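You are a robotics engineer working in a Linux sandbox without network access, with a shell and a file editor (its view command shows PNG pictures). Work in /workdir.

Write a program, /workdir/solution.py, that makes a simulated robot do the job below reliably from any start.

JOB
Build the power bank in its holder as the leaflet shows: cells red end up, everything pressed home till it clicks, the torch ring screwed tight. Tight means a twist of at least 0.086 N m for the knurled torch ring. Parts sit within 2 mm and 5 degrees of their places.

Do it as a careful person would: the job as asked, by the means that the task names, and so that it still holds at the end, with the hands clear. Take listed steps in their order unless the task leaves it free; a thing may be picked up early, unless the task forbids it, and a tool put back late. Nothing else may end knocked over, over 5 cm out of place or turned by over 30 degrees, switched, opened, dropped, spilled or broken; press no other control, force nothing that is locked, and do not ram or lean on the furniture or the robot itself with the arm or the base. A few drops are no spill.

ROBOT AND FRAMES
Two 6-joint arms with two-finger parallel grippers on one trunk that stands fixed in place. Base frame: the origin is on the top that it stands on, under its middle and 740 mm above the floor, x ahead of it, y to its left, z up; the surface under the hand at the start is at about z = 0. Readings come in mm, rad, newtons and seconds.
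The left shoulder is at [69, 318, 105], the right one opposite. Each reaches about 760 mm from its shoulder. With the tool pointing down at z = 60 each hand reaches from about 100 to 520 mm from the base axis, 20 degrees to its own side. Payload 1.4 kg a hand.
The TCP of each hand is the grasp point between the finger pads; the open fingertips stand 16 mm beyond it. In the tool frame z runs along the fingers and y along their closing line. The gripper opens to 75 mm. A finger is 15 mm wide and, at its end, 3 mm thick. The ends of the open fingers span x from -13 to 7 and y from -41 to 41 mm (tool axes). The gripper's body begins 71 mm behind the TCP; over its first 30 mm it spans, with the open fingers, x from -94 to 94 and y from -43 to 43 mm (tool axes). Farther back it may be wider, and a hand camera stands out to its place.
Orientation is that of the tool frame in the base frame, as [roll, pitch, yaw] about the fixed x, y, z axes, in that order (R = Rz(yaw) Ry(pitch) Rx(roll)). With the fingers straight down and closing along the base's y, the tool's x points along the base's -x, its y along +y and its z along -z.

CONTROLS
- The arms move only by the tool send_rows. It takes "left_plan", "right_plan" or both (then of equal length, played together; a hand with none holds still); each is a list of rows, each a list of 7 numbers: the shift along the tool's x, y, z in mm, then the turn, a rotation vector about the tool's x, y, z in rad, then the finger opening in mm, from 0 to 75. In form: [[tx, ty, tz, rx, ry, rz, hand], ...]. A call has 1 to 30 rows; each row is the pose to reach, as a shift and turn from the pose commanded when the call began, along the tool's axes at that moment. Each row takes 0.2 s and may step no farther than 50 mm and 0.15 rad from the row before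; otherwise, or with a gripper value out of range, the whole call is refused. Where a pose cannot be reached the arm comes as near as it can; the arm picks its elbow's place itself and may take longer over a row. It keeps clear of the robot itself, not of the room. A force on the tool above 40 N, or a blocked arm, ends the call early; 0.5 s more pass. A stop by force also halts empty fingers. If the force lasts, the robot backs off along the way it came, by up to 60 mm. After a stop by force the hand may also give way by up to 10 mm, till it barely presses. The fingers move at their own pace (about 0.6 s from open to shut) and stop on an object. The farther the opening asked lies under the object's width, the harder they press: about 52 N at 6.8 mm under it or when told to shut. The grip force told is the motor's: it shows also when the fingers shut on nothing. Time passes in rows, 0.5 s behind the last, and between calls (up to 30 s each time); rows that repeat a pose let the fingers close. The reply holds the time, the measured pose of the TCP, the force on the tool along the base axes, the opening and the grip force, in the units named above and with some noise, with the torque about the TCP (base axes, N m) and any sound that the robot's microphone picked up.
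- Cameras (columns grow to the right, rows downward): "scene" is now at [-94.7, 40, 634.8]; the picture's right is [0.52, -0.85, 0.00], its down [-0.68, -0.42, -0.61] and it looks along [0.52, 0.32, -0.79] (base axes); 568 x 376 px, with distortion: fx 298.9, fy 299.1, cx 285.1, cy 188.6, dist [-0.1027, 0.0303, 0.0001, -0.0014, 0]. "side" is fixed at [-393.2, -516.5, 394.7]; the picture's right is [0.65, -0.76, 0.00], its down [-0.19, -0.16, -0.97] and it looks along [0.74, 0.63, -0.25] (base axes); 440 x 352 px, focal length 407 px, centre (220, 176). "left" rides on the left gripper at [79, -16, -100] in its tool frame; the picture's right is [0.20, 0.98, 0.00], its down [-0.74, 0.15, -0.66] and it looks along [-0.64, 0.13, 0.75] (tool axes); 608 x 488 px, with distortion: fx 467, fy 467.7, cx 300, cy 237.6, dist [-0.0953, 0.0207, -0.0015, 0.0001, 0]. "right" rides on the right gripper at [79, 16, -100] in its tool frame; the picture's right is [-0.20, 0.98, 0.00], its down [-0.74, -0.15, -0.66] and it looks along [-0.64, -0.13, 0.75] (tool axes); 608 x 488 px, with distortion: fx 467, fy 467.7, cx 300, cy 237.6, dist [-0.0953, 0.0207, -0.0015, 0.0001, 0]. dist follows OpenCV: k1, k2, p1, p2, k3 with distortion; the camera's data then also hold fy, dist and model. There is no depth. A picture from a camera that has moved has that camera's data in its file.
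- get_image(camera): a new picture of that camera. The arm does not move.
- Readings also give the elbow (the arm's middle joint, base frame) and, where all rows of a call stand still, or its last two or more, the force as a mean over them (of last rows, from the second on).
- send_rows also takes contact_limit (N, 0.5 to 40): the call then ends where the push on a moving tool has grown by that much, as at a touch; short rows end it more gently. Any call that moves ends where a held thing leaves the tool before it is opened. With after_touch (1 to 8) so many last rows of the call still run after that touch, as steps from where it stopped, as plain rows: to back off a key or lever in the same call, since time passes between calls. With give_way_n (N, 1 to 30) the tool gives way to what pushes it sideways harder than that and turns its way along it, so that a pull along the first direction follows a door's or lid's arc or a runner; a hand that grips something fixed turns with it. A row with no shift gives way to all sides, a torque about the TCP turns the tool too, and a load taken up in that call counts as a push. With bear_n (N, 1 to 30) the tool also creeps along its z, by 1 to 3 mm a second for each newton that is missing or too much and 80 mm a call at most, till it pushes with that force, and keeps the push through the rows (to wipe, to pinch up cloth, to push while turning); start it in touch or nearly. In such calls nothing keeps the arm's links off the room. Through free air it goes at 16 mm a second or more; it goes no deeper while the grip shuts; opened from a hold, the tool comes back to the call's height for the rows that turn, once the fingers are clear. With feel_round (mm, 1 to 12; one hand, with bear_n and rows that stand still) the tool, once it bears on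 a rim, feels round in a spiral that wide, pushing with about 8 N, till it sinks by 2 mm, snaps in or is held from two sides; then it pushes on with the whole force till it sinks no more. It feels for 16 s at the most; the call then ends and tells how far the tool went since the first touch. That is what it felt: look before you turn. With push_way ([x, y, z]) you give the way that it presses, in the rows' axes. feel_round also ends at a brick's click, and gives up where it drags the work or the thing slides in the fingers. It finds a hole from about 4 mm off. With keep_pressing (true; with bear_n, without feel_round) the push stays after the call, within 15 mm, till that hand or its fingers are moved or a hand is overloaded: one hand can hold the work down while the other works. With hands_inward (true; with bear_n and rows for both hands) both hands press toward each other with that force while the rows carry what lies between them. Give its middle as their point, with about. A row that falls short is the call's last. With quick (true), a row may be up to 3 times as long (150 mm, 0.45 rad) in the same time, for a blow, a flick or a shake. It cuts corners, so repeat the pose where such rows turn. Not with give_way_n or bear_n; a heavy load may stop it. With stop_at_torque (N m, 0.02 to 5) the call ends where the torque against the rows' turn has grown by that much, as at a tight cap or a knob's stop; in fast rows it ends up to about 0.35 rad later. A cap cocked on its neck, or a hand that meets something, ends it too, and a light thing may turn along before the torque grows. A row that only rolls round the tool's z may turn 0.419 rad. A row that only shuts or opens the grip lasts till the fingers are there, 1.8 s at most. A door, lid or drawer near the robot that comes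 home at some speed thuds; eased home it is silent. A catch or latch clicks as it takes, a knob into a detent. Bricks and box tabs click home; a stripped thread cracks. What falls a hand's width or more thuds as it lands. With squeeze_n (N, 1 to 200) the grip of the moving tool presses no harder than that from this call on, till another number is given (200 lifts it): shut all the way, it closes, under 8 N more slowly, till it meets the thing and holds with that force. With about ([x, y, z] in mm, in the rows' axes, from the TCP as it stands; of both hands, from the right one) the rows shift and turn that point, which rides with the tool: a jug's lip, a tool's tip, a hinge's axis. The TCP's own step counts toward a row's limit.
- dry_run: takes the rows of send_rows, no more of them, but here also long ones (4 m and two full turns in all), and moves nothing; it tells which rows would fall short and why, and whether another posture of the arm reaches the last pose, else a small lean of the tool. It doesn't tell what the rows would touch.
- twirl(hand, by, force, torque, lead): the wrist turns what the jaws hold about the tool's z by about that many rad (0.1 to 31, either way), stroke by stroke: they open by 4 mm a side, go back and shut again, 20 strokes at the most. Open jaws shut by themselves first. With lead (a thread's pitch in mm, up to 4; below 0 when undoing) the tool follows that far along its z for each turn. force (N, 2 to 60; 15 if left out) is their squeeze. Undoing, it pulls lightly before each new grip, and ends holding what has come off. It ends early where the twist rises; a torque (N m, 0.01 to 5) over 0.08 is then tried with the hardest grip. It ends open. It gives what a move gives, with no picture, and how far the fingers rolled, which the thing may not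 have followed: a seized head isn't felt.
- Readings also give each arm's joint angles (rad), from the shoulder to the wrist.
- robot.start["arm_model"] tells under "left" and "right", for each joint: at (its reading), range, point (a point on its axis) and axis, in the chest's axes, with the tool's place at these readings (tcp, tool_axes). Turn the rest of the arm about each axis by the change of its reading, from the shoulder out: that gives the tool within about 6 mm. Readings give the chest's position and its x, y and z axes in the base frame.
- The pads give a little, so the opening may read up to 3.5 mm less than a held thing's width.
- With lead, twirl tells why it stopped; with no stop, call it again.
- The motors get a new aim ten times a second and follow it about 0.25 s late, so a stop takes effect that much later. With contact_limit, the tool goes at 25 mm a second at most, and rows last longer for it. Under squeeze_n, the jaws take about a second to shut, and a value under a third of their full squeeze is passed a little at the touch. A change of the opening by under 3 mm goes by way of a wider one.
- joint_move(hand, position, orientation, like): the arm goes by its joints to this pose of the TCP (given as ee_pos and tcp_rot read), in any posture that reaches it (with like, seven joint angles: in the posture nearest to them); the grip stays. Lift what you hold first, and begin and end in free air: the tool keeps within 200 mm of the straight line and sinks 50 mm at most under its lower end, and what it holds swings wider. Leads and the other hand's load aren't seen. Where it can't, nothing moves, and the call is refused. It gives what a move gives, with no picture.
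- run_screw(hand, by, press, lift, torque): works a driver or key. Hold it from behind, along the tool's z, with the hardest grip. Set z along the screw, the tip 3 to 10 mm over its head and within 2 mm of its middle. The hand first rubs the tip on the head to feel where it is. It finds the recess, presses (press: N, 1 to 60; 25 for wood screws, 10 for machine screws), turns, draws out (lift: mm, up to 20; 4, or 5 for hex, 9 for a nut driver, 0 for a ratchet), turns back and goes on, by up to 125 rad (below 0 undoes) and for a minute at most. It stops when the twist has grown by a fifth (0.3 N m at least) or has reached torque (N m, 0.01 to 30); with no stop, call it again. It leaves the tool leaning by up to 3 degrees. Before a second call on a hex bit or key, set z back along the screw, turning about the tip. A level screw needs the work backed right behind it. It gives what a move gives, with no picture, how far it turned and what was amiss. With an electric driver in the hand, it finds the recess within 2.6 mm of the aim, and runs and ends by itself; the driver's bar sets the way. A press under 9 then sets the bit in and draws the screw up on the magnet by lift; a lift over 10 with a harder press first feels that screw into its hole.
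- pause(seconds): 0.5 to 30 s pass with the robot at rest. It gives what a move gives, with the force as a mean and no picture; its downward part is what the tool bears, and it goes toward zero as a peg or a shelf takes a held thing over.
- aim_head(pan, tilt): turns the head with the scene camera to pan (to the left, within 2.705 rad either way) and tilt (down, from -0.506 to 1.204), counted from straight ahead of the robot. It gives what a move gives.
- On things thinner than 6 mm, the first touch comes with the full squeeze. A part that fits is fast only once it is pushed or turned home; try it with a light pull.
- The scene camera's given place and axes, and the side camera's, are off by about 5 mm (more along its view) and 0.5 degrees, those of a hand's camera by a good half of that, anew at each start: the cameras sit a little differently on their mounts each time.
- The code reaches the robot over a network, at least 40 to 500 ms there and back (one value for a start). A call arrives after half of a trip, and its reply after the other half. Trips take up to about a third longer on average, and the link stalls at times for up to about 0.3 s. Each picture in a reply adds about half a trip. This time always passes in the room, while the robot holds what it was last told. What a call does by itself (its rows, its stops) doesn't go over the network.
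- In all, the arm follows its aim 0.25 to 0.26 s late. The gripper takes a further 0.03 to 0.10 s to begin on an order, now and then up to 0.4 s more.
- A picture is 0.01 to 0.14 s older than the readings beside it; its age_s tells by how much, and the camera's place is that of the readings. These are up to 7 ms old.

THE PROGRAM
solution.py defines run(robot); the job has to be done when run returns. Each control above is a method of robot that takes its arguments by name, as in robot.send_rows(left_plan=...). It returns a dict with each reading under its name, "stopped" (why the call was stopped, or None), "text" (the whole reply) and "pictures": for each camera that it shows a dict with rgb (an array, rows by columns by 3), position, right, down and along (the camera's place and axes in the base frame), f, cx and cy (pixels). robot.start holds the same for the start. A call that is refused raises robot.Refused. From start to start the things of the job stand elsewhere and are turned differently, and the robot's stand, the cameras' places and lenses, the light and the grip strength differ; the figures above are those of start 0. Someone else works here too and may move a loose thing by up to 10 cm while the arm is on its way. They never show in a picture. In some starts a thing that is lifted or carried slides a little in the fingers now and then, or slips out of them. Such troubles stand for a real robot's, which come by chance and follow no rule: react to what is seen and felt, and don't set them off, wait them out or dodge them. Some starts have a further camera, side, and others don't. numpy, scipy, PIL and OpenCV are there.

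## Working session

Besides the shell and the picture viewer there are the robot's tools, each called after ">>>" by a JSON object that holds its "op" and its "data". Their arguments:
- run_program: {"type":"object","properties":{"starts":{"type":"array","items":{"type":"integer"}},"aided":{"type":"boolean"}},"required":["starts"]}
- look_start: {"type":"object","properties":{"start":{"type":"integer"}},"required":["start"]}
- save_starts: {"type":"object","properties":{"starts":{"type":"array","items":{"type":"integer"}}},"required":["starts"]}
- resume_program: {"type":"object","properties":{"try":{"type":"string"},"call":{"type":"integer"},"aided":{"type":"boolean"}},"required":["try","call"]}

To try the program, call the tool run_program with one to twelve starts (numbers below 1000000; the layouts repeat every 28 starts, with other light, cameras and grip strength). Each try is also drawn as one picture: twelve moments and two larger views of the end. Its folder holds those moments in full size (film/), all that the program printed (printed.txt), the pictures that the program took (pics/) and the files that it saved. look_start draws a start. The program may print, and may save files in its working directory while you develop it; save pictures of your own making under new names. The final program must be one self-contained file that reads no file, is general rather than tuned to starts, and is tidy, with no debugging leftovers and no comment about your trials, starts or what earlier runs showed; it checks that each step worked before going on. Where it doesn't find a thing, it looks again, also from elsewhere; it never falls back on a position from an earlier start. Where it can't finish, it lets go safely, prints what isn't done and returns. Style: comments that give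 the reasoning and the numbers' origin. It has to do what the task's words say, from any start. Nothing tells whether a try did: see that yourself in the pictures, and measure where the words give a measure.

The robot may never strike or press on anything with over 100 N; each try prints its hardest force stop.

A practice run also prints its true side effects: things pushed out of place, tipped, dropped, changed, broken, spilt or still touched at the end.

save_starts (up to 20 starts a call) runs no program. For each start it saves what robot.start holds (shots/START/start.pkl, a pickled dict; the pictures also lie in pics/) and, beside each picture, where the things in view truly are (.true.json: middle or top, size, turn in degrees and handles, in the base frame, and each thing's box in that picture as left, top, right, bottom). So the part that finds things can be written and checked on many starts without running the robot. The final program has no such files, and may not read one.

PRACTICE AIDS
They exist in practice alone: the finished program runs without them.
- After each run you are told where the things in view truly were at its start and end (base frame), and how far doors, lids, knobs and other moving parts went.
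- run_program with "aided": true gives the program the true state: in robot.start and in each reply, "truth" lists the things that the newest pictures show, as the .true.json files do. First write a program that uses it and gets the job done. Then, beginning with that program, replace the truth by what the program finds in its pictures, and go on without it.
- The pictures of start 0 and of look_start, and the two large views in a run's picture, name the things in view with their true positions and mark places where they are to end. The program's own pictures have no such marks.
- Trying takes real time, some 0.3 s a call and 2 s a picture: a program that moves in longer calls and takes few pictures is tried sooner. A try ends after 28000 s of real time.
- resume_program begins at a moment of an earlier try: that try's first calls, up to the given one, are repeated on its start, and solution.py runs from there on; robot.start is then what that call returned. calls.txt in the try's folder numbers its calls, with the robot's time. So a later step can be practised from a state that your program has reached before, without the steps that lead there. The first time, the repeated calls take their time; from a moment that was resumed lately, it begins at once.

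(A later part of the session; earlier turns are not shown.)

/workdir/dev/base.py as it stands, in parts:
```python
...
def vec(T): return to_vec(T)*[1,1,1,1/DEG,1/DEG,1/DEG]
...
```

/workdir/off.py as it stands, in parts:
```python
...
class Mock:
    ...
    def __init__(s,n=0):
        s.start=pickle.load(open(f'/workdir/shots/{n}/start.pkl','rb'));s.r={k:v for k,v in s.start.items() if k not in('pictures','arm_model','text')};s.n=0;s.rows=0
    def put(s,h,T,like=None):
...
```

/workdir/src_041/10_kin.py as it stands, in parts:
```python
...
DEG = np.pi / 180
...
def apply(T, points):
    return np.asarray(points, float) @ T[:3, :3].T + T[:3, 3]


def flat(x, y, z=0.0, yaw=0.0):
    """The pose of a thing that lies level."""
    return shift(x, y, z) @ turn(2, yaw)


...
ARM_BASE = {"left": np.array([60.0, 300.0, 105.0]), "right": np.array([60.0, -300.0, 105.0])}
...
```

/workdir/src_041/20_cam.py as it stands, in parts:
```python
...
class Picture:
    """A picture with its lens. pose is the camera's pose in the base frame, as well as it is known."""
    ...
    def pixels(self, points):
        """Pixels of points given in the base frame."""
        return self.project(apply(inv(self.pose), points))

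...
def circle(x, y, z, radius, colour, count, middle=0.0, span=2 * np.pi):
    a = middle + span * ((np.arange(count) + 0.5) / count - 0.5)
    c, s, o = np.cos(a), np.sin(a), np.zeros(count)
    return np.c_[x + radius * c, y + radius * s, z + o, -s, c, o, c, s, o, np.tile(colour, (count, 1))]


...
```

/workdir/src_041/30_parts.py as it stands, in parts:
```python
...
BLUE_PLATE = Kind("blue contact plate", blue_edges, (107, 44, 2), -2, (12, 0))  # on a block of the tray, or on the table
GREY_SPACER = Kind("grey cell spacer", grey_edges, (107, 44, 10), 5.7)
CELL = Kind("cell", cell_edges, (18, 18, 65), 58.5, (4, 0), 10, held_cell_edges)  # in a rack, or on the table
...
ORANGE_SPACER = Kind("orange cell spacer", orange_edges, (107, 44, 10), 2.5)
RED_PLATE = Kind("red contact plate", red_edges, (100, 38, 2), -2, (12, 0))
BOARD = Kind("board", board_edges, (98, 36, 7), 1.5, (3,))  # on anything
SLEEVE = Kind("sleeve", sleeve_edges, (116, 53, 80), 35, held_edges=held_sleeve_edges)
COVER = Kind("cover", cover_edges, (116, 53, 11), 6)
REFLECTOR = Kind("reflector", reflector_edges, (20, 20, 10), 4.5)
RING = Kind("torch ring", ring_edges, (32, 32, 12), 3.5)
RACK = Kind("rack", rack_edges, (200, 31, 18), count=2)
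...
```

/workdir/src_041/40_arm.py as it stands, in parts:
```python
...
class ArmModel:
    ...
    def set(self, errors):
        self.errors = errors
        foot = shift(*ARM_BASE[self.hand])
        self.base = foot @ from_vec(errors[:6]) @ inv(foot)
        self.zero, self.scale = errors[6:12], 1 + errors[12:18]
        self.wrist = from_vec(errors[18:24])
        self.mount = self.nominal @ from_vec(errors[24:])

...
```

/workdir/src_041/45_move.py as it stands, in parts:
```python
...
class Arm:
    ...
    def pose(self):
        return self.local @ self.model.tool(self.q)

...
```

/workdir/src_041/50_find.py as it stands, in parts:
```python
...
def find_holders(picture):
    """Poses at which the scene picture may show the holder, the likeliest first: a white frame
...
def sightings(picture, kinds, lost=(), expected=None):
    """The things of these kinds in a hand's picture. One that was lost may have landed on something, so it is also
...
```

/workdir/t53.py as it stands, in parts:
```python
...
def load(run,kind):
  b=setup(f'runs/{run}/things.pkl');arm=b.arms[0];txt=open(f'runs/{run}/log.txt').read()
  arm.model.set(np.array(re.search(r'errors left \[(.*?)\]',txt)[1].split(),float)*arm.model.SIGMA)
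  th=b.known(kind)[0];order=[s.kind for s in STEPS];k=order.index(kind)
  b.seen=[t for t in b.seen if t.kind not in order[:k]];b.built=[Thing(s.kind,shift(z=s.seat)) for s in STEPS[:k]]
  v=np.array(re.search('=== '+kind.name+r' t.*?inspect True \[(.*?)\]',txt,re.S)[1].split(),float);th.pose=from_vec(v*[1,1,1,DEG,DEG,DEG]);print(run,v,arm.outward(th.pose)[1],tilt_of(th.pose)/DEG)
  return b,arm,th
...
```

```bash
cd /workdir; sed -n 148,200p src/30_parts.py; cat src/55_bench.py; cat lay.txt; head -c 1500 dump.txt
```

```text
class Kind:
    """A kind of thing: its edges, its size, how high over its underside the fingertips take it,
    the heights at which it may rest, how many of it the job has, and its edges when it is held."""

    def __init__(self, name, edges, size, tip=None, rests=(0,), count=1, held_edges=None):
        self.name, self.edges, self.held_edges, self.size = name, edges, held_edges or edges, np.array(size, float)
        self.tip, self.rests, self.count = tip, rests, count
        self.round = size[0] == size[1]
        self.period = 15 if self.round else 180 if edges else 360  # a turn (degrees) that leaves it the same
        self.offsets = around(1.4, int(edges is reflector_edges))  # where fits begin: the two sides of a thin rim look alike
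        if self.round:
            self.corners = np.vstack([circle(0, 0, z, size[0] / 2, ANY, 12)[:, :3] for z in (0, size[2])])
        else:
            self.corners = np.array([(x, y, z) for x in np.linspace(-0.5, 0.5, 7) for y in (-0.5, 0, 0.5) for z in (0, 1)]) * size
        if edges:
            every = np.unique(np.vstack([edges(np.array([x, y, 300.0])) for x in (-150, 150) for y in (-150, 150)]).round(3), axis=0)
            self.template = every[every[:, 5] == 0][::max(1, len(every) // 90)]  # the level edges, as seen from all sides


BLUE_PLATE = Kind("blue contact plate", blue_edges, (107, 44, 2), -2, (12, 0))  # on a block of the tray, or on the table
GREY_SPACER = Kind("grey cell spacer", grey_edges, (107, 44, 10), 5.7)
CELL = Kind("cell", cell_edges, (18, 18, 65), 58.5, (4, 0), 10, held_cell_edges)  # in a rack, or on the table
LYING_CELL = Kind("lying cell", None, (65, 18, 18), 2.5, count=0)  # found by its colours
ORANGE_SPACER = Kind("orange cell spacer", orange_edges, (107, 44, 10), 2.5)
RED_PLATE = Kind("red contact plate", red_edges, (100, 38, 2), -2, (12, 0))
BOARD = Kind("board", board_edges, (98, 36, 7), 1.5, (3,))  # on anything
SLEEVE = Kind("sleeve", sleeve_edges, (116, 53, 80), 35, held_edges=held_sleeve_edges)
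COVER = Kind("cover", cover_edges, (116, 53, 11), 6)
REFLECTOR = Kind("reflector", reflector_edges, (20, 20, 10), 4.5)
RING = Kind("torch ring", ring_edges, (32, 32, 12), 3.5)
RACK = Kind("rack", rack_edges, (200, 31, 18), count=2)
KINDS = (BLUE_PLATE, ORANGE_SPACER, RED_PLATE, BOARD, SLEEVE, GREY_SPACER, COVER, RACK, CELL, LYING_CELL, RING, REFLECTOR)


# ----------------------------------------------------------------------------
# The work bench: where the holder and the parts are.
# ----------------------------------------------------------------------------
# The robot's fixed parts as boxes (pose and size; round if as long as wide): the head's post, which leans back, and the arms' pedestals.
ROBOT = [(shift(5, 0), (115, 115, 50)), (shift(10, 0) @ turn(1, -0.2), (70, 70, 700)),
         *[(shift(*base[:2]), (90, 90, 85)) for base in ARM_BASE.values()]]


class Bench:
    # The hand's views of the holder for calibrating: the tool's yaw, outward lean and sideways lean (degrees)
    # and the camera's distance. They turn each wrist joint both ways and keep the fingers above the parts.
    VANTAGES = ((-90, 0, 0, 250), (-50, 15, 10, 260), (0, 0, -15, 240), (0, 5, 10, 270), (50, -12, 0, 225),
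                (100, 10, 10, 240), (80, 0, 0, 225))

    def __init__(self, robot):
        self.robot = robot
        self.arms = [Arm(robot, hand) for hand in ARM_BASE]
        self.lenses = {}  # a picture of each hand, to tell what it would see from elsewhere
        self.calibration = None
        self.busy = None  # the arm that is not parked
        self.seen = []  # what was taken for a loose part or a rack
        self.lost = set()  # the kinds of which one fell or vanished
        self.tray = []  # its floor and its blocks, as boxes
        self.built = []  # the parts in the holder, with their poses in its frame

    @property
    def holder(self):
        return self.calibration.holder

    @property
    def things(self):
        return [thing for kind in KINDS for thing in self.known(kind)]

    @property
    def stack(self):
        """The height of the work in the holder, with 7 mm for the pins, sockets or neck on its top part."""
        return max([19.0] + [thing.pose[2, 3] + thing.kind.size[2] + 7 for thing in self.built])

    @property
    def ceiling(self):
        """The height above which the hand and its load may cross: the tallest part, the sleeve, stands 80 high."""
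        return max(95.0, self.stack + 12)

    def work_edges(self, eye):
        """The edges of the holder and of the large parts in it, less what they hide of each other."""
        owners = [(None, holder_edges(eye))]
        for thing in self.built:
            if thing.merit and thing.kind in (GREY_SPACER, ORANGE_SPACER, SLEEVE, COVER):
                owners.append((thing, moved(thing.pose, thing.kind.edges, eye)))
        return np.vstack([edges[~self.behind(eye, edges[:, :3], [thing.box for thing in self.built if thing is not owner])]
                          for owner, edges in owners])

    @staticmethod
    def behind(eye, points, boxes):
        """Which points these boxes hide from the eye."""
        found = np.zeros(len(points), bool)
        for pose, size in boxes:
            found |= hidden(apply(inv(pose), eye), apply(inv(pose), points), np.multiply(size, (-0.5, -0.5, 0)), np.multiply(size, (0.5, 0.5, 1)))
        return found

    def park(self):
        if self.busy:
            self.busy.travel(PARKED, self.ceiling)
        self.busy = None

    def use(self, arm):
        """One arm works at a time."""
        if arm is not self.busy:
            self.park()
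        self.busy = arm

    def travel(self, arm, q, opening=None):
        self.use(arm)
        if not arm.travel(q, self.ceiling, opening):
            raise Trouble("the robot itself is in the way")

    def visit(self, arm, q):
        """A picture from the posture q, or None if the robot itself is in the way."""
        self.use(arm)
        return arm.look() if arm.travel(q, self.ceiling, OPEN) else None

    def find_holder(self):
        for arm in self.arms:
            arm.learn_aim(rise=15)
            self.travel(arm, PARKED)
            self.busy, self.lenses[arm] = None, arm.look()
        pan = self.robot.start["head pan, tilt"][0]
        for aside in (0.0, -0.6, 0.6):
            self.robot.aim_head(pan=pan + aside, tilt=0.98)
            for guess in find_holders(Picture(self.robot.get_image(camera="scene")["pictures"]["scene"]))[:2]:
                for arm in self.arms:
                    arm.model.set(0 * arm.model.errors)
                self.calibration = Calibration([arm.model for arm in self.arms], guess)
                self.arms.sort(key=lambda arm: arm.outward(guess)[1])
                if self.calibrate(self.arms[0]):
                    # The other arm joins in only where it is near enough to look at the holder.
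                    if self.arms[1].outward(guess)[1] > 540 or not self.calibrate(self.arms[1]):
                        del self.arms[1]
                    return
        raise NotFound("the holder was not found")

    def calibrate(self, arm):
        """Looks at the holder from several sides, first from high up. Tells whether it is there."""
        middle = apply(self.holder, [(0, 0, HOLDER_TOP)])
        corners = apply(self.holder, [(x, y, HOLDER_TOP) for x in (-75, 0, 75) for y in (-40, 0, 40)])
        if not any(self.view_holder(*view) for views in self.overviews(corners, [arm], 2) for view in views):
            return False
        way = arm.outward(self.holder)[0]
        for yaw, out, side, distance in self.VANTAGES:
            T = turn(2, arm.bearing(self.holder)) @ turn(1, -out * DEG) @ turn(0, side * DEG) @ turn(2, yaw * DEG) @ DOWN
            ahead = apply(T @ arm.model.mount, [(0, -0.22 * distance, distance)])  # in the picture's free half
            T = shift(*(middle - ahead)[0]) @ T
            T = shift(*way * max(0, 175 - arm.outward(T @ WRIST)[1])) @ T  # keeps the wrist off the arm itself
            if arm.room(T) > -0.3:
                self.view_holder(arm, arm.aloft(arm.leaning(T), self.ceiling, hand_points(OPEN)))
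        log("errors", arm.hand, (arm.model.errors / arm.model.SIGMA).round(1), vec(self.holder))  #D
        return True

    def view_holder(self, arm, q):
        """Adds a picture of the fingers and the holder to the calibration. Tells whether the holder was in it."""
        picture, calibration = self.visit(arm, q), self.calibration
        if picture is None:
            return False
        first = not any(model is arm.model for model, *_ in calibration.holder_views)
        masked, picture.clear = picture.clear, np.ones_like(picture.clear)
        J = twists(inv(arm.model.mount))
        fit = Fit(picture, lambda eye: finger_edges(OPEN), inv(arm.model.mount), J.T @ spread(2, 2, 3, 0.3, 0.3, 0.3) @ J,
                  (20, 16, 12, 8, 5, 3, 2) if first else (6, 3, 2))
        if fit.share > 0.5:
            calibration.finger_views.append((arm.model, fit))
        fingers = fit.share  #D
        picture.clear = masked
        guess, prior = calibration.prior(arm.model, arm.q)
        fit = best_fit(picture, holder_edges, guess, prior / 4, (14,), around(9, 6 if first else 1))
        keep(arm, picture, "holder", fit=fit.pose)  #D
        log("cal", round(fingers, 2), round(fit.share, 2), fit.count, vec(inv(guess) @ fit.pose))  #D
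        if fit.share < 0.62 or fit.count < 40:
            return False
        calibration.holder_views.append((arm.model, arm.q, fit))
        calibration.solve(3)
        return True

    def lookouts(self, arm):
        """Postures in which the hand's camera looks down from 300 to 400 mm, near the arm or farther out.
        Toward the middle the head's post ends the swing."""
        inward = -1 if arm.hand == "left" else 1
        postures = ((-12, 17, 0, 22), (-12, 17, 0, 0), (2, -10, 14, 22), (8, -32, 30, 22))
        for swing, (shoulder, elbow, lean, roll), side in itertools.product(range(-119, 78, 7), postures, (-1, 1)):
            q = np.array([inward * swing, shoulder, elbow, -lean - shoulder - elbow, roll * side, -90 * side]) * DEG
            q = arm.leaning(arm.model.tool(q))
            if (roll or swing > 60) and self.clearance(apply(arm.model.tool(q), BODY), self.fixtures()) > 45:
                yield q

    def overviews(self, points, arms, rounds):
        """Rounds of few lookouts (arm and joints); with each round every point is seen from one place more."""
        choices, shown = [], []
        for arm in arms:
            lens = self.lenses[arm]
            margin = cv2.distanceTransform(np.pad(lens.clear, 1).astype(np.uint8), cv2.DIST_L2, 3)
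            for q in self.lookouts(arm):
                P = apply(inv(arm.model.tool(q) @ arm.model.mount), points)
                inside = sample(margin, lens.project(P)[None] + 1)[0]
                choices.append((arm, q))
                shown.append((inside > 30) * (P[:, 2] < 520) * (1 + inside / 3000))
        shown, wanted = np.array(shown), np.zeros(len(points))
        for _ in range(rounds):
            wanted, picked = wanted + 1, []
            while (shown @ (wanted > 0)).max() > 0.004 * len(points):
                best = (shown @ (wanted > 0)).argmax()
                wanted, shown[best] = wanted - (shown[best] > 0), 0
                picked.append(choices[best])
            yield sorted(picked, key=lambda view: (view[0] is not self.busy, view[1][5], view[1][0] * view[1][5]))

    def fixtures(self):
        """What stands in the room: the robot, the leaflet on its stand behind the holder, and the walls at their nearest."""
        x, y = self.holder[:2, 3]
        return [*ROBOT, (shift(x + 270, y + 35) @ turn(1, 0.2) @ shift(200), (400, 490, 900)),
                (shift(x + 620, y), (400, 3000, 900)), (shift(x, y + 750), (3000, 400, 900))]

    def holder_boxes(self):
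        return [(self.holder, (150, 80, 15)), (self.holder, (117, 54, self.stack))]

    def obstacles(self, *ignored):
        return self.fixtures() + self.holder_boxes() + self.tray + [thing.box for thing in self.things if thing not in ignored]

    @staticmethod
    def clearance(points, boxes):
        """The least distance of the points from the boxes; below 0 inside one."""
        least = np.inf
        for pose, size in boxes:
            out = abs(apply(inv(pose), points) - (0, 0, size[2] / 2))
            out = np.c_[np.hypot(*out.T[:2]), out[:, 2]] - np.array(size[1:]) / 2 if size[0] == size[1] else out - np.array(size) / 2
            least = min(least, (np.linalg.norm(np.maximum(out, 0), axis=1) + np.minimum(out.max(1), 0)).min())
        return least

    def zone(self):
        """Points all over the stretch of table on which the job's parts may lie."""
        x, y = self.holder[:2, 3]
        points = np.array([(a, b, 30.0) for a in np.arange(-20, x + 330, 25) for b in np.arange(y - 420, y + 360, 25)])
        return points[np.min([np.linalg.norm(points[:, :2] - base[:2], axis=1) for base in [*ARM_BASE.values(), (0, 0)]], 0) > 70]

    def wanted(self, kind):
        return kind.count - sum(thing.kind is kind for thing in self.built)

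    def known(self, kind, least=0.0):
        """The surest things of a kind, as many as the job still has."""
        found = sorted((thing for thing in self.seen if thing.kind is kind and thing.merit > least), key=lambda thing: -thing.merit)
        return found if kind in (CELL, LYING_CELL) and self.wanted(CELL) else found[:self.wanted(kind)]

    def strays(self, picture, ignored=None):
        """The streaks in a picture that are neither of a known cell nor of a drawing on the leaflet."""
        tops = [self.holder @ thing.top for thing in self.built if thing.kind is CELL] + [thing.top for thing in self.known(CELL) if thing is not ignored]
        return [streak for streak in streaks(picture) if self.clearance([cell_pose([streak])[:3, 3]], self.fixtures()) > 0
                and all(np.linalg.norm(np.cross(apply(top, (0, 0, -9)) - streak.eye, streak.ray)) > 12 for top in tops)]

    def note(self, picture, expected=None):
        """Brings the list of things up to date with a picture, and gives those that it shows."""
        shown = []
        kinds = [kind for kind in KINDS if self.wanted(kind)]
        for new in sorted(sightings(picture, kinds, self.lost - {CELL}, expected), key=lambda thing: -thing.merit):
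            middle = [new.pose[:3, 3] * (1, 1, 0) + (0, 0, 7)]
            on_holder = new.kind in self.lost - {CELL} and apart(new.pose, self.holder) > 10
            if self.clearance(middle, self.fixtures() + self.holder_boxes() * (not on_holder)) < 0:
                continue  # the work itself, or a drawing on the leaflet
            same = [thing for thing in self.seen if thing.kind is new.kind and apart(thing.top, new.top) < 16 + new.kind.size[0] / 6]
            old = min(same, key=lambda thing: apart(thing.top, new.top), default=None)
            if old is None:
                self.seen.append(new)
            elif old not in shown and not old.askew:
                old.merit = max(old.merit, new.merit)
                if new.weight > 0.5 * old.weight:
                    old.pose, old.weight = new.pose, new.weight
            shown.append(old or new)
        for thing in [thing for thing in self.seen if thing not in shown and thing.kind is not RACK and not thing.askew]:
            top = apply(thing.pose, thing.kind.corners[thing.kind.corners[:, 2] > 0] * (1.3, 1.3, 1))
            clear = picture.sees(picture.pixels(top), 15) & ~self.behind(picture.pose[:3, 3], top, self.obstacles(thing))
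            if clear.all() and 60 < apply(inv(picture.pose), top)[:, 2].mean() < 270:
                self.seen.remove(thing)  # it would be in plain view, so it is gone
        # A standing cell can look like a lying one, so those are sought only when none is known to stand any more.
        for streak in self.strays(picture) if len(self.built) > 1 and self.wanted(CELL) and not self.known(CELL) else ():
            new = Thing(LYING_CELL, cell_pose([streak]) @ inv(TOPPLED), 0.9 if streak.whole else 0.7)
            if all(apart(thing.pose, new.pose) > 20 for thing in self.seen if thing.kind is LYING_CELL):
                self.seen.append(new)
        return shown

    def survey(self, points, rounds, counts):
        """Looks over these points of the table, round by round, till so many things of each kind are known.
        Within a round only sure ones count: the best false sightings reach a merit of 0.8."""
        def enough(least):
            return all(len(self.known(kind, least)) >= count for kind, count in counts.items()) or self.known(LYING_CELL, least)

        for views in self.overviews(points, self.arms, rounds) if len(points) and not enough(0) else ():
            for view in itertools.takewhile(lambda view: not enough(0.8), views):
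                picture = self.visit(*view)
                if picture:
                    self.note(picture)
                    keep(view[0], picture, "survey")  #D
            log(" surveyed", [len(self.known(kind)) for kind in counts])  #D
            if enough(0):
                break

    def take_stock(self):
        self.survey(self.zone(), 2, {kind: kind.count for kind in KINDS})
        # The tray's three blocks stand in a row, 74 mm apart, with the contact plates on the first two.
        for blue, red in itertools.product(self.known(BLUE_PLATE), self.known(RED_PLATE)):
            if abs(apart(blue.pose, red.pose) - 74) < 12:
                tray = flat(*red.pose[:2, 3], 0, yaw_of(blue.pose) + wrap(yaw_of(red.pose) - yaw_of(blue.pose), np.pi) / 2)
                self.tray = [(tray, (140, 214, 3))] + [(tray @ shift(0, y), (44, 24, 12)) for y in (-74, 0, 74)]

    def search(self, kind, near):
        """Looks for a thing that is missing: first round the place where it last was, then everywhere."""
        zone = self.zone()
        self.survey(zone[np.linalg.norm((zone - near[:3, 3])[:, :2], axis=1) < 125], 2, {kind: 1})
        self.survey(zone, 3, {kind: 1})

    def fix(self, arm, picture):
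        """Corrects the arm's pose by a picture of the work."""
        prior = self.calibration.prior(arm.model, arm.q)[1] / 4 if arm.sure is None else arm.sure
        guess = inv(picture.pose) @ self.holder
        fit = best_fit(picture, self.work_edges, guess, prior, (4, 10))
        keep(arm, picture, "fix", fit=fit.pose, built=[(t.kind.name, t.pose) for t in self.built])  #D
        log(" fix", round(fit.share, 2), fit.count, vec(inv(guess) @ fit.pose), "sd", np.sqrt(np.diag(np.linalg.inv(fit.info + prior)))[:3])  #D
        if fit.count > 8 and fit.share > 0.45 + 3 / fit.count:
            if arm.sure is None and fit.count > 20:
                self.calibration.holder_views.append((arm.model, arm.q, fit))
                self.calibration.solve(1)
            arm.local = self.holder @ inv(arm.model.tool(arm.q) @ arm.model.mount @ fit.pose)
            arm.sure = np.linalg.inv(np.linalg.inv(prior + fit.info) + self.calibration.expect(arm.model, arm.q)[2])
            picture.pose = arm.pose @ arm.model.mount
runs/032_start0/things.pkl
runs/029_start29/things.pkl
runs/031_start3/things.pkl
runs/025_start4/things.pkl
runs/041_start5/things.pkl
runs/038_start6/things.pkl
runs/030_start35/things.pkl
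runs/026_start8/things.pkl
runs/031_start9/things.pkl
runs/036_start38/things.pkl
runs/031_start12/things.pkl
runs/041_start41/things.pkl
runs/040_start15/things.pkl
runs/038_start16/things.pkl
runs/032_start24/things.pkl
runs/041_start26/things.pkl
runs/023_start27/things.pkl
== 0 [189.6, 630.4, 112.2] [3.128, 0.002, -3.135] [398.7, -294.7, 120.8] [3.129, -0.019, 3.136] [0.55, 0.918] [-94.7  40.  634.8] (376, 568, 3) 298.9 (488, 608, 3) 467.0 True [0.2, 0.0, 104.9]
    blue contact plate (378.0, 539.0, 13.0) [107.0, 44.0, 2.0] -83.0 0 [12.0, 14.0] {}
    grey cell spacer (184.0, 348.0, 5.0) [107.0, 44.0, 10.0] -113.0 0 [0.0, 10.0] {}
    orange cell spacer (156.0, 134.0, 8.0) [107.0, 44.0, 15.0] 58.0 0 [0.0, 15.0] {}
    power bank board (198.0, 473.0, 7.0) [98.0, 36.0, 14.0] 143.0 0 [0.0, 15.0] {}
    red contact plate (451.0, 546.0, 13.0) [100.0, 38.0, 2.0] -87.0 0 [12.0, 14.0] {}
    torch reflector (549.0, 168.0, 5.0) [20.0, 20.0, 10.0] 77.0 0 [0.0, 10.0] {}
    cells 10 [(160, -40, 33, 0), (261, 56, 37, 0), (261, 96, 37, 0), (261, 136, 37, 0), (266, 230, 33, 0), (362, 174, 37, 0), (373, 136, 37, 0), (385, 97, 37, 0), (396, 59, 37, 0), (404, 355, 33, 0)]
== 1 [398.6, 294.8, 116.7] [-3.131, -0.007, -3.137] [397.5, -294.6, 121.7] [3.131, -0.025, 3.141] [-0.134, 0.963] [-86.8  -9.9 631.4] (376, 568, 3) 255.2 (488, 608, 3) 467.0 True [-0.1, -0.0, 105.0]
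    blue contact plate (361.0, 130.0, 13.0) [107.0, 44.0, 2.0] -88.0 0 [12.0, 14.0] {}
    grey cell spacer (158.0, 170.0, 5.0) [107.0, 44.0, 10.0] -150.0 0 [0.0, 10.0] {}
    orange cell spacer (419.0, -235.0, 8.0) [107.0, 44.0, 15.0] -94.0 0 [0.0, 15.0] {}
    power bank board (192.0, 29.0, 7.0) [98.0, 36.0, 14.0] -39.0 0 [0.0, 15.0] {}
    red contact plate (435.0, 130.0, 13.0) [100.0, 38.0, 2.0
```

```bash
cd /workdir; python t53.py 041_start5 041_start26; grep -n "FINGER\b\|HEEL\|FINGER_ROOT" src/40_arm.py src/20_cam.py | head; ls shots | tr '\n' ' '
```

```text
041_start5 [514.43 722.18   1.79   0.21  10.19 110.07] 620.2762104901332 8.691711294588902
0.31 0.23 0.07 w 9 c 11.6 j 2 body 33.0 gap 8.6 end 0.0
-0.62 -0.62 -0.62 w 9 c 10.7 j 5 body 30.0 gap 17.1 end 0
-0.72 -0.72 -0.72 w 9 c 9.3 j 5 body 56.0 gap 6.2 end 0
-0.75 -0.75 -0.75 w 9 c 10.7 j 5 body 37.0 gap 4.6 end 0
-1.0 -1.0 -1.0 w 36.0 c 9.4 j 0 body 19.0 gap -31.4 end 0
-1.0 -1.0 -1.0 w 36.0 c 9.4 j 0 body 14.0 gap -13.0 end 0
041_start26 [461.32 737.35   3.01  10.13  15.26  99.65] 593.5762502829775 16.073948055011407
-0.48 -0.48 -0.49 w 9 c 10.7 j 5 body 55.0 gap 8.1 end 0
-0.49 -0.49 -1.0 w 9 c 9.3 j 5 body 74.0 gap 4.6 end 0
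-1.0 -1.0 -1.0 w 36.0 c 9.4 j 0 body 5.0 gap -10.0 end 0
-1.0 -1.0 -1.0 w 36.0 c 9.4 j 0 body 3.0 gap -1.5 end 0
-1.0 -1.0 -1.0 w 36.0 c 9.4 j 0 body -4.0 gap -0.8 end 0
-1.0 -1.0 -1.0 w 36.0 c 9.4 j 0 body -5.0 gap -1.5 end 0
src/40_arm.py:8:FINGER = np.array([[-47.36, 2.01, -31.2], [-7.8, -0.45, 13.29], [4.5, 0.25, 16.6], [6.01, 2.61, 16.11],
src/40_arm.py:10:HEEL = np.array([-10, 0, 16])  # the corner of its flat end on which it stands when it leans back, found by touching the table
src/40_arm.py:11:FINGER_ROOT = np.array([[6, 23, -60], [-75, 2, -62], [-75, 23, -62]])
src/40_arm.py:26:        corners = (FINGER + (0, opening / 2, 0)) * side
0 1 10 11 12 13 14 15 16 17 18 19 2 20 21 22 23 24 25 26 27 3 4 5 6 7 8 9 
```

```bash
cd /workdir; cat t51.py; python t51.py 041_start41 | head -30; grep -n "=== refl" -A14 runs/041_start41/log.txt | cut -c1-260 | head -40; grep -n "=== board" -A14 runs/041_start5/log.txt | cut -c1-260 | head -30
```

```text
from t16 import *
import re
for run in sys.argv[1:]:
  b=setup(f'runs/{run}/things.pkl');arm=b.arms[0]
  arm.model.set(np.array(re.search(r'errors left \[(.*?)\]',open(f'runs/{run}/log.txt').read())[1].split(),float)*arm.model.SIGMA)
  th=b.known(REFLECTOR)[0];b.known(BOARD)[0].pose=flat(217,509,0,90*DEG)
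  for real in (0,1):
   if real: b.seen=[t for t in b.seen if t.kind in(RACK,RING,REFLECTOR)];b.built=[Thing(COVER,shift(z=88))]
   print(run,real)
   for g in b.grips(th,b.turnings(REFLECTOR,b.free_spots(REFLECTOR)[:5]),True)[:4]:
    T=th.pose@turn(2,g.yaw)@g.hold;N=tool_at('left',arm.joints(T));w,r=arm.outward(N@shift(z=16.6));A=turn(2,-np.arctan2(w[1],w[0]))@N@DOWN
    print(f"{g.cost:.0f} p{np.arctan2(g.hold[0,2],-g.hold[2,2])/DEG:.0f} y{wrap(g.yaw)/DEG:.0f} true r {arm.outward(T@shift(z=16.6))[1]:.0f} nominal r {r:.0f} z {(N@shift(z=16.6))[2,3]:.0f} yaw {yaw_of(A)/DEG:.0f} gap {b.clearance(apply(T,hand_points(36)),b.obstacles(th)):.0f} room {arm.room(T):.2f}")
041_start41 0
7 p-30 y41 true r 76 nominal r 74 z -0 yaw 28 gap 18 room 0.39
8 p-20 y41 true r 72 nominal r 72 z 4 yaw 29 gap 13 room 0.42
10 p-30 y56 true r 76 nominal r 75 z -0 yaw 42 gap 14 room 0.40
10 p-40 y41 true r 77 nominal r 74 z -0 yaw 28 gap 12 room 0.33
041_start41 1
7 p-30 y41 true r 76 nominal r 74 z -0 yaw 28 gap 18 room 0.39
8 p-20 y41 true r 72 nominal r 72 z 4 yaw 29 gap 13 room 0.42
10 p-40 y56 true r 77 nominal r 74 z -0 yaw 42 gap 15 room 0.35
10 p-30 y56 true r 76 nominal r 75 z -0 yaw 42 gap 14 room 0.40
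408:=== reflector t 1288.4 call 768
409-   # 769 dry_run {'left hand would fall short': "row 15, 16, 17, 18, 19 (row 15: the arm would meet the robot's body; short by 21.0 mm and 0.0 rad; no clear posture reaches the last pose from here)"}
410-   # 770 dry_run {'left hand would fall short': "row 12, 13, 14, 15, 16, 17, 18 (row 12: the arm would meet the robot's body; short by 10.0 mm and 0.0 rad; no clear posture reaches the last pose from here)"}
411-   # 771 dry_run {'left hand would fall short': "row 14, 15, 16, 17, 18, 19, 20 (row 14: the arm would meet the robot's body; short by 4.0 mm and 0.0 rad; no clear posture reaches the last pose from here; it does with the tool turned by [-0.175, 0.192, 0.0
412-   # 772 dry_run {'left hand would fall short': "row 15, 16, 17, 18, 19, 20, 21, 22 (row 15: the arm would meet the robot's body; short by 7.0 mm and 0.0 rad; no clear posture reaches the last pose from here; it does with the tool turned by [0.07, 0.244, -
413-   # 773 dry_run {'left hand would fall short': "row 11, 12, 13, 14, 15, 16, 17, 18 (row 11: the arm would meet the robot's body; short by 6.0 mm and 0.0 rad; no clear posture reaches the last pose from here)"}
414-   # 774 dry_run {'left hand would fall short': "row 9, 10, 11, 12, 13, 14, 15, 16, 17 (row 9: the arm would meet the robot's body; short by 4.0 mm and 0.0 rad; no clear posture reaches the last pose from here)"}
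415-   # 775 dry_run {'left hand would fall short': "row 17, 18, 19, 20, 21, 22, 23, 24, 25 (row 17: the arm would meet the robot's body; short by 7.0 mm and 0.0 rad; no clear posture reaches the last pose from here)"}
416-   # 776 dry_run {'left hand would fall short': "row 10, 11, 12, 13, 14, 15, 16, 17, 18 (row 10: the arm would meet the robot's body; short by 7.0 mm and 0.0 rad; no clear posture reaches the last pose from here)"}
417-   # 777 dry_run {'left hand would fall short': "row 21, 22, 23, 24, 25, 26, 27, 28 (row 21: the arm would meet the robot's body; short by 16.0 mm and 0.0 rad; no clear posture reaches the last pose from here; it does with the tool turned by [-0.122, 0.506
418-   # 778 dry_run {'left hand would fall short': "row 15, 16, 17, 18, 19, 20, 21, 22 (row 15: the arm would meet the robot's body; short by 16.0 mm and 0.0 rad; no clear posture reaches the last pose from here; it does with the tool turned by [0.07, 0.244, 
419-   # 779 dry_run {'left hand would fall short': "row 21, 22, 23, 24, 25, 26, 27, 28 (row 21: the arm would meet the robot's body; short by 25.0 mm and 0.0 rad; no clear posture reaches the last pose from here; it does with the tool turned by [-0.244, 0.454
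420-   # 780 dry_run {'left hand would fall short': "row 20, 21, 22, 23, 24, 25, 26, 27, 28 (row 20: the arm would meet the robot's body; short by 6.0 mm and 0.0 rad; no clear posture reaches the last pose from here)"}
421-   # 781 dry_run {'left hand would fall short': "row 9, 10, 11, 12, 13, 14, 15, 16, 17 (row 9: the arm would meet the robot's body; short by 16.0 mm and 0.0 rad; no clear posture reaches the last pose from here)"}
422-   # 782 dry_run {'left hand would fall short': "row 19, 20, 21, 22, 23, 24, 25, 26, 27 (row 19: the arm would meet the robot's body; short by 14.0 mm and 0.0 rad; no clear posture reaches the last pose from here)"}
250:=== board t 691.2 call 463
251- inspect True [514.43 722.18   1.79   0.21  10.19 110.07] moved [ 2.18  7.25 -1.56] things 7
252- make way board
253- inspect True [515.66 718.72   1.36   0.84  11.25 110.55] moved [ 1.24 -3.46 -0.43] things 7
254-TROUBLE the board cannot be gripped where it lies [('persist', 2234), ('put_in', 2134), ('fetch', 1945), ('make_way', 1909)]
255- inspect True [515.51 720.34   1.81   0.94  10.65 111.21] moved [-0.15  1.62  0.45] things 7
256- make way board
257- inspect True [515.53 719.28   0.18   1.42  11.4  110.72] moved [ 0.02 -1.05 -1.63] things 7
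258-TROUBLE the board cannot be gripped where it lies [('persist', 2234), ('put_in', 2134), ('fetch', 1945), ('make_way', 1909)]
259- inspect True [514.29 719.63   0.81   1.22  11.45 110.83] moved [-1.24  0.35  0.63] things 7
260- make way board
261-TROUBLE the board cannot be gripped where it lies [('persist', 2234), ('put_in', 2134), ('fetch', 1945), ('make_way', 1909)]
262- inspect True [514.95 718.35   1.51  -0.47  11.08 108.28] moved [ 0.66 -1.28  0.7 ] things 7
263- make way board
264- inspect True [516.22 719.38   1.67   1.18  11.41 110.36] moved [1.27 1.03 0.16] things 7
```

```bash
cd /workdir; cat > t54.py <<'E'
import json,glob,numpy as np
for n in range(28):
    th={}
    for f in glob.glob(f'shots/{n}/pics/*.true.json'):
        d=json.load(open(f));d=d['things'] if isinstance(d,dict) else d
        for t in d: th[t['name']]=t
    o=[]
    for k,t in th.items():
        c=t.get('centre') or t.get('middle')
        r=min(np.hypot(c[0]-60,c[1]-s*300) for s in (1,-1))
        if r>490 or r<135: o.append(f"{k[:14]}({c[0]:.0f},{c[1]:.0f};y{t['yaw']:.0f} t{t['tilt']:.0f}) r{r:.0f}")
    print(n,*o)
E
python t54.py
```

```text
0 torch reflecto(549,168;y77 t0) r507 grey cell spac(184,348;y-113 t0) r133
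1
2
3
4
5 red contact pl(436,653;y-94 t0) r516 power bank boa(519,718;y111 t8) r621
6
7
8
9
10 torch reflecto(110,202;y-51 t0) r110
11 power bank boa(505,596;y84 t6) r534
12 power bank boa(540,464;y89 t0) r507
13 torch reflecto(139,318;y-35 t0) r81
14 orange cell sp(619,35;y95 t0) r619
15 red contact pl(447,601;y-84 t0) r490 torch reflecto(145,340;y33 t0) r94 power bank boa(521,612;y-80 t0) r557
16 power bank boa(451,661;y-43 t4) r532
17 red contact pl(423,652;y-88 t0) r506 torch reflecto(157,379;y61 t0) r125
18
19
20
21 red contact pl(390,683;y-75 t0) r506 power bank boa(536,517;y91 t0) r523
22 torch reflecto(158,234;y6 t0) r118
23 torch reflecto(582,-287;y-154 t0) r522
24 torch reflecto(167,348;y-124 t0) r117
25 blue contact p(365,686;y-98 t0) r492 red contact pl(437,673;y-102 t0) r530
26 red contact pl(377,705;y-62 t0) r514 torch reflecto(589,233;y-20 t0) r533 power bank boa(471,738;y-80 t15) r601
27 torch reflecto(119,-386;y69 t0) r104
```

```bash
cd /workdir; cat mont.py | head -20; cat > t55.py <<'E'
from off import *
ims=[]
for n in (2,11,14,17,18,19,20,21,22,23,25,26):
    s=pickle.load(open(f'shots/{n}/start.pkl','rb'));p=Picture(s['pictures']['scene']);im=p.rgb[:,:,::-1].copy()
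    for b in ARM_BASE.values():
        for r,c in((135,(0,0,255)),(500,(0,200,0)),(570,(0,0,255))):
            P=np.array([(b[0]+r*np.cos(a),b[1]+r*np.sin(a),0) for a in np.linspace(-1.6,1.6,90)])
            P=P[np.min([np.hypot(*(P-bb)[:,:2].T) for bb in ARM_BASE.values()],0)>r-1]
            for u in p.pixels(P): cv2.circle(im,tuple(np.rint(u).astype(int).tolist()),1,c,-1)
    cv2.putText(im,str(n),(5,20),0,0.7,(0,255,255),2);ims.append(cv2.resize(im,(568,376)))
cv2.imwrite('v/a.png',np.vstack([np.hstack(ims[i:i+3]) for i in range(0,12,3)]))
E
python t55.py
```

```text
import sys,cv2,numpy as np
def mont(ims,out,cols=2,scale=1.0,labels=None):
    ims=[cv2.resize(i,None,fx=scale,fy=scale,interpolation=cv2.INTER_CUBIC if scale>1 else cv2.INTER_AREA) for i in ims]
    H=max(i.shape[0] for i in ims);W=max(i.shape[1] for i in ims)
    rows=(len(ims)+cols-1)//cols
    M=np.zeros((rows*H,cols*W,3),np.uint8)
    for k,i in enumerate(ims):
        i=i.copy()
        if labels: cv2.putText(i,str(labels[k]),(4,14),0,0.45,(0,255,255),1)
        M[k//cols*H:k//cols*H+i.shape[0],k%cols*W:k%cols*W+i.shape[1]]=i
    cv2.imwrite(out,M)
def grid(im,x0,y0,x1,y1,sc,step=20,gamma=1.0):
    c=(255*(im[y0:y1,x0:x1]/255.)**gamma).astype(np.uint8)
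    c=cv2.resize(c,None,fx=sc,fy=sc,interpolation=cv2.INTER_CUBIC)
    for x in range((x0+step-1)//step*step,x1,step):
        cv2.putText(c,str(x),(int((x-x0+.5)*sc)-10,10),0,0.33,(0,0,255),1)
        for y in range((y0+step-1)//step*step,y1,step):
            cv2.circle(c,(int((x-x0+.5)*sc),int((y-y0+.5)*sc)),1,(0,255,0),-1)
    for y in range((y0+step-1)//step*step,y1,step): cv2.putText(c,str(y),(0,int((y-y0+.5)*sc)+3),0,0.33,(0,0,255),1)
    return c
```

View /workdir/v/a.png

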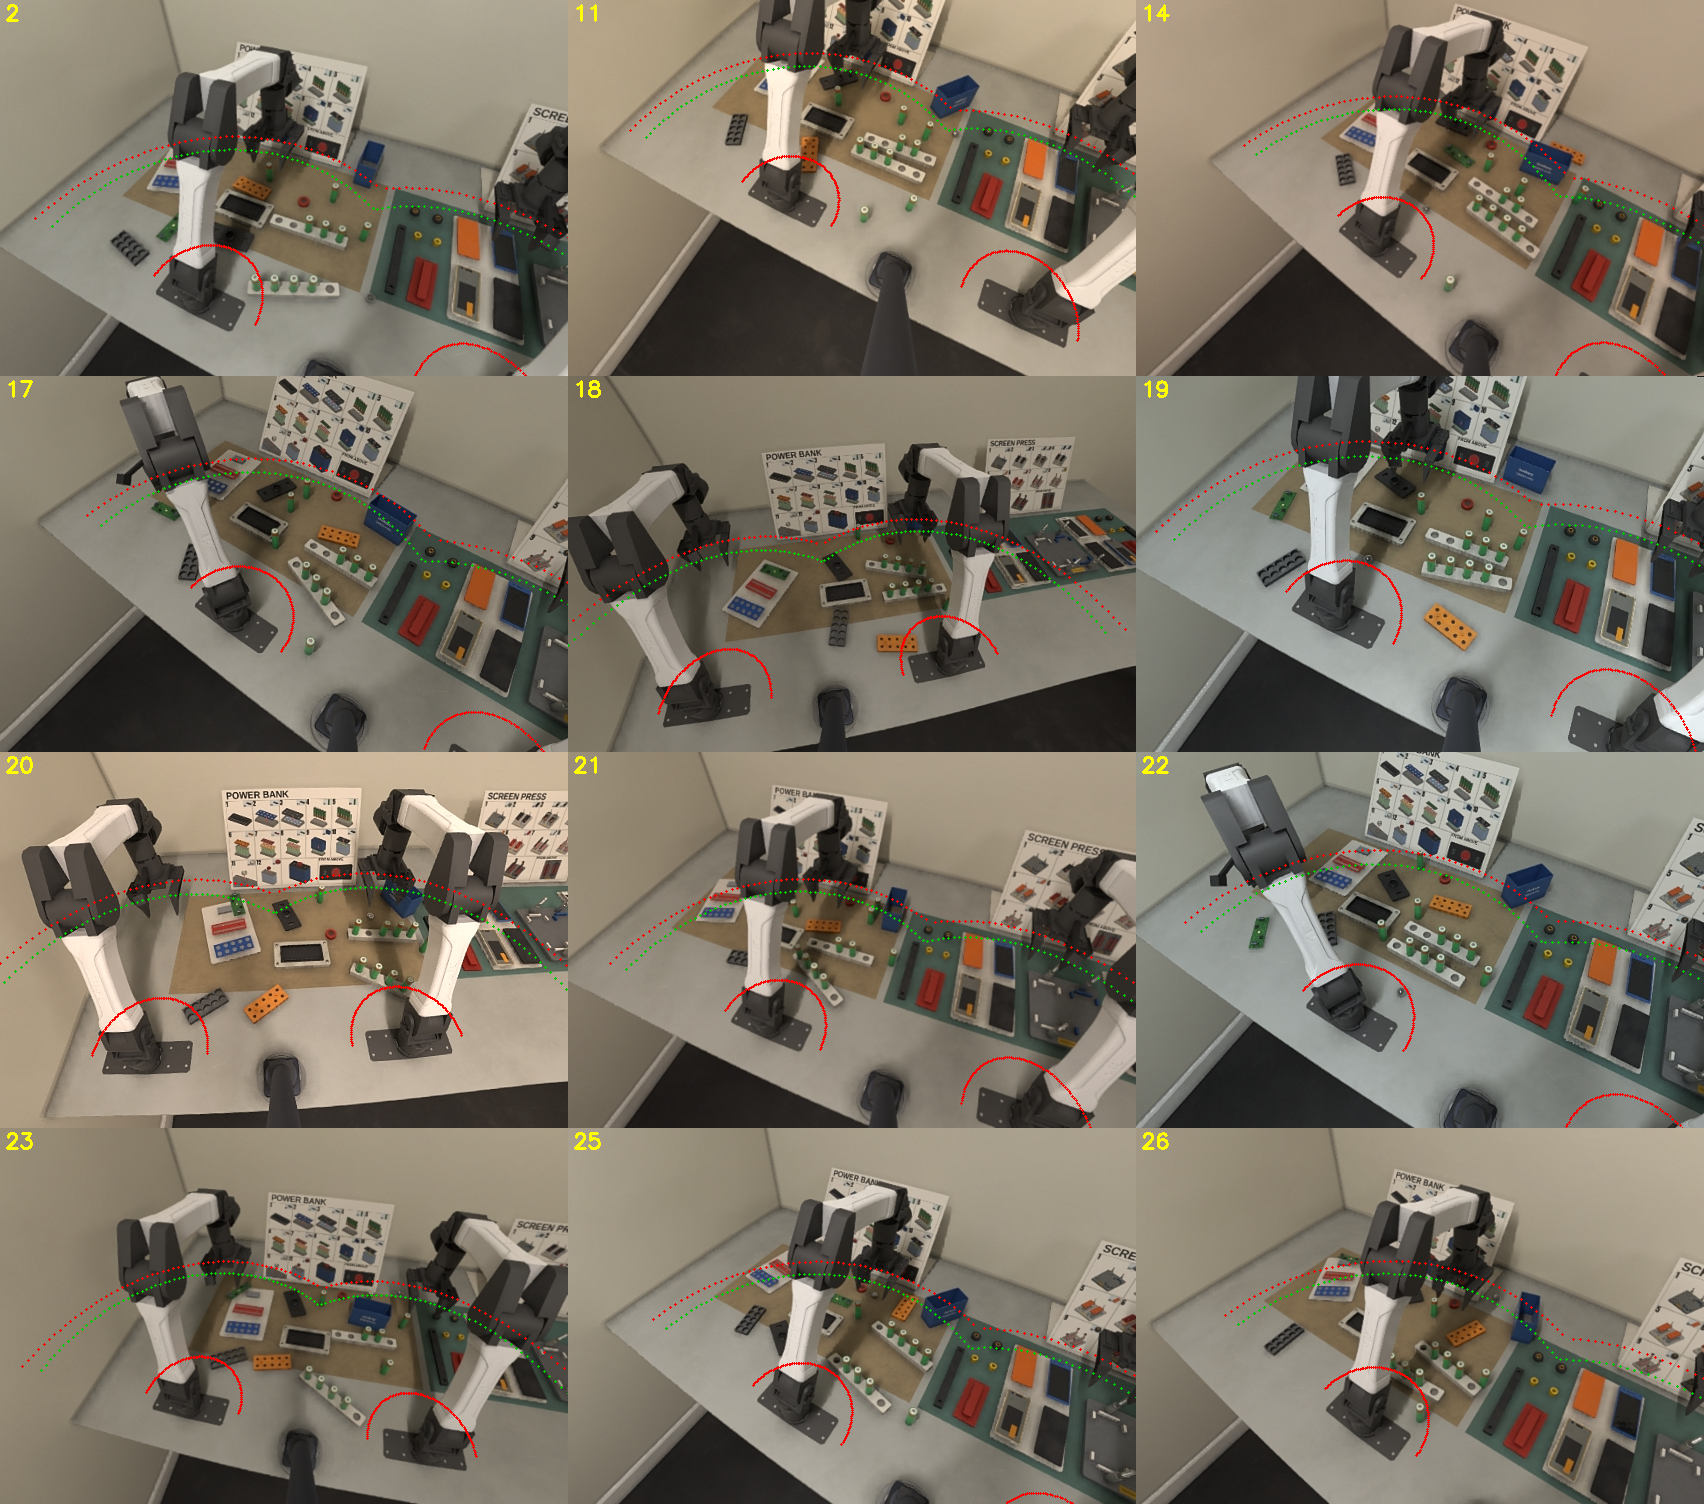

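```bash
cd /workdir; mkdir -p lay; cat > t56.py <<'E'
from off import *
import json
ims=[]
NAME={'blue con':BLUE_PLATE,'grey cel':GREY_SPACER,'orange c':ORANGE_SPACER,'red cont':RED_PLATE,'power ba':BOARD,'torch re':REFLECTOR}
for n in (2,11,14,17,18,19,20,21,22,23,25):
    s=pickle.load(open(f'shots/{n}/start.pkl','rb'));p=Picture(s['pictures']['scene']);im=p.rgb[:,:,::-1].copy()
    th={}
    for f in glob.glob(f'shots/{n}/pics/*.true.json'):
        d=json.load(open(f));d=d['things'] if isinstance(d,dict) else d
        for t in d: th[t['name']]=t
    out=[]
    for k,t in th.items():
        c=t.get('centre') or t.get('middle');kind=NAME.get(k[:8],CELL)
        out.append((kind.name,flat(c[0],c[1],max(0,c[2]-{CELL:33,BOARD:7,ORANGE_SPACER:8}.get(kind,kind.size[2]/2)),t['yaw']*DEG)))
    H=find_holders(p)
    # sleeve: blue blob, silhouette match
    rgb=p.smooth;m=(rgb[...,2]>1.35*rgb[...,0]+6)&(rgb[...,2]>1.2*rgb[...,1])&(rgb[...,2]<135)
    m=cv2.morphologyEx(m.astype(np.uint8),cv2.MORPH_CLOSE,np.ones((5,5)));m=cv2.morphologyEx(m,cv2.MORPH_OPEN,np.ones((5,5)))
    N,lab,st,cen=cv2.connectedComponentsWithStats(m);best=(0,None)
    for i in np.argsort(-st[1:,4])[:3]+1:
        d=p.pose[:3,:3]@np.r_[cv2.undistortPoints(cen[i][None,None],np.array([[np.ravel(p.focal)[0],0,p.centre[0]],[0,np.ravel(p.focal)[-1],p.centre[1]],[0,0,1]]),np.array(p.dist))[0,0],1]
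        c=p.pose[:3,3]+d*(40-p.pose[2,3])/d[2]
        for dx,dy,yaw in itertools.product(range(-24,25,6),range(-24,25,6),range(0,180,8)):
            T=flat(c[0]+dx,c[1]+dy,0,yaw*DEG);a=np.zeros_like(m);cv2.fillConvexPoly(a,cv2.convexHull(np.rint(p.pixels(apply(T,SLEEVE.corners))).astype(np.int32)),1)
            b=lab==i;sc=(b&(a>0)).sum()/(b|(a>0)).sum()
            if sc>best[0]: best=(sc,T)
    if best[1] is not None: out.append(('sleeve',best[1]))
    for t in sightings(p,[COVER,RING,RACK],set(),None): out.append((t.kind.name,t.pose))
    print(n,[vec(h)[[0,1,5]].round() for h in H[:1]],round(best[0],2),[(k[:4],vec(T)[[0,1,5]].round().tolist(),round(min(np.hypot(*(T[:2,3]-b[:2])) for b in ARM_BASE.values()))) for k,T in out[len(th):]])
    pickle.dump((H[0] if len(H) else None,out),open(f'lay/xxxxxxxxxxx_{n}.pkl','wb'))
E
time python t56.py
```

```text
holder? [314.6  334.86   0.     0.     0.    89.86] 0.49 0.75
holder? [ 304.17 -255.98    0.      0.      0.      5.83] 0.28 0.18
holder? [574.15 445.16   0.     0.     0.    37.87] 0.22 0.23
2 [array([315., 335.,  90.])] 0.78 [('slee', [593.0, 57.0, 0.0], 586), ('rack', [154.0, 119.0, 112.0], 204), ('rack', [312.0, 144.0, 93.0], 296), ('rack', [316.0, 179.0, 89.0], 283)]
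holder? [327.01 330.97   0.     0.     0.    89.92] 0.48 0.72
holder? [ 310.25 -266.55    0.      0.      0.     -3.17] 0.3 0.22
11 [array([327., 331.,  90.])] 0.78 [('slee', [556.0, 22.0, 152.0], 569), ('cove', [295.0, -261.0, -3.0], 238), ('rack', [266.0, 111.0, 90.0], 280), ('rack', [321.0, 100.0, 93.0], 329)]
holder? [317.23 336.5    0.     0.     0.    90.34] 0.45 0.71
holder? [ 310.98 -250.06    0.      0.      0.     -1.22] 0.29 0.12
14 [array([317., 336.,  90.])] 0.75 [('slee', [512.0, 74.0, 96.0], 505), ('rack', [268.0, 79.0, 84.0], 303), ('rack', [338.0, 117.0, 85.0], 333)]
holder? [311.26 426.14   0.     0.     0.    90.41] 0.45 0.72
holder? [ 450.42 -230.65    0.      0.      0.      0.34] 0.34 0.33
holder? [ 308.67 -158.23    0.      0.      0.     -1.87] 0.27 0.22
holder? [ 456.6  -147.4     0.      0.      0.      1.59] 0.22 0.19
17 [array([311., 426.,  90.])] 0.84 [('slee', [502.0, 129.0, 88.0], 474), ('rack', [217.0, 185.0, 67.0], 195), ('rack', [322.0, 176.0, 87.0], 290)]
holder? [319.02 -54.71   0.     0.     0.    90.51] 0.62 0.8
holder? [367.68 197.26   0.     0.     0.    42.38] 0.4 0.26
holder? [420.85 159.48   0.     0.     0.    55.88] 0.36 0.42
holder? [ 129.42 -169.85    0.      0.      0.     84.22] 0.24 0.14
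18 [array([319., -55.,  91.])] 0.32 [('slee', [308.0, 242.0, 32.0], 255), ('rack', [283.0, -267.0, 90.0], 225)]
holder? [312.36 330.09   0.     0.     0.    90.12] 0.47 0.82
holder? [ 303.27 -246.      0.      0.      0.     -0.74] 0.28 0.15
holder? [ 453.68 -245.78    0.      0.      0.      0.51] 0.21 0.2
holder? [ 452.78 -336.29    0.      0.      0.      4.96] 0.2 0.32
19 [array([312., 330.,  90.])] 0.91 [('slee', [624.0, 49.0, 88.0], 617), ('rack', [328.0, 115.0, 90.0], 326), ('rack', [257.0, 86.0, 102.0], 291), ('rack', [266.0, 47.0, 102.0], 326)]
holder? [303.95 -68.09   0.     0.     0.    90.27] 0.53 0.85
holder? [408.07 135.24   0.     0.     0.    94.27] 0.35 0.21
holder? [496.64 117.75   0.     0.     0.   177.29] 0.24 0.19
20 [array([304., -68.,  90.])] 0.48 [('slee', [460.0, -416.0, 144.0], 417), ('rack', [355.0, -306.0, 84.0], 295)]
holder? [ 462.97 -228.54    0.      0.      0.     -3.57] 0.35 0.29
holder? [ 317.   -149.5     0.      0.      0.      3.02] 0.29 0.3
holder? [577.62 440.96   0.     0.     0.    41.96] 0.2 0.26
21 [array([ 463., -229.,   -4.])] 0.32 [('slee', [605.0, 132.0, 8.0], 570), ('rack', [328.0, 230.0, 91.0], 277), ('rack', [227.0, 253.0, 60.0], 174)]
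holder? [323.04 439.2    0.     0.     0.    90.12] 0.51 0.73
holder? [ 462.67 -231.3     0.      0.      0.      0.14] 0.34 0.4
holder? [447.93 596.29   0.     0.     0.    78.98] 0.29 0.26
holder? [ 316.49 -156.84    0.      0.      0.     -3.  ] 0.27 0.22
22 [array([323., 439.,  90.])] 0.92 [('slee', [597.0, 99.0, 144.0], 573), ('rack', [256.0, 230.0, 87.0], 208), ('rack', [323.0, 223.0, 87.0], 274), ('rack', [258.0, 269.0, 87.0], 200)]
holder? [ 604.61 -126.04    0.      0.      0.     90.81] 0.55 0.24
holder? [307.84  28.14   0.     0.     0.    90.31] 0.45 0.76
holder? [383.64 228.57   0.     0.     0.   102.65] 0.32 0.23
23 [array([308.,  28.,  90.])] 0.75 [('slee', [419.0, -157.0, 72.0], 386), ('rack', [142.0, -64.0, 58.0], 250), ('rack', [342.0, -149.0, 90.0], 319)]
holder? [ 464.92 -236.89    0.      0.      0.      2.42] 0.36 0.45
holder? [ 318.83 -155.99    0.      0.      0.      0.76] 0.28 0.19
holder? [ 467.36 -147.27    0.      0.      0.     -0.82] 0.21 0.18
25 [array([ 465., -237.,    2.])] 0.86 [('slee', [532.0, 113.0, 152.0], 508), ('cove', [299.0, -50.0, -2.0], 345), ('rack', [203.0, 214.0, 75.0], 166)]
real	0m31.790s
user	0m31.693s
sys	0m0.272s
```

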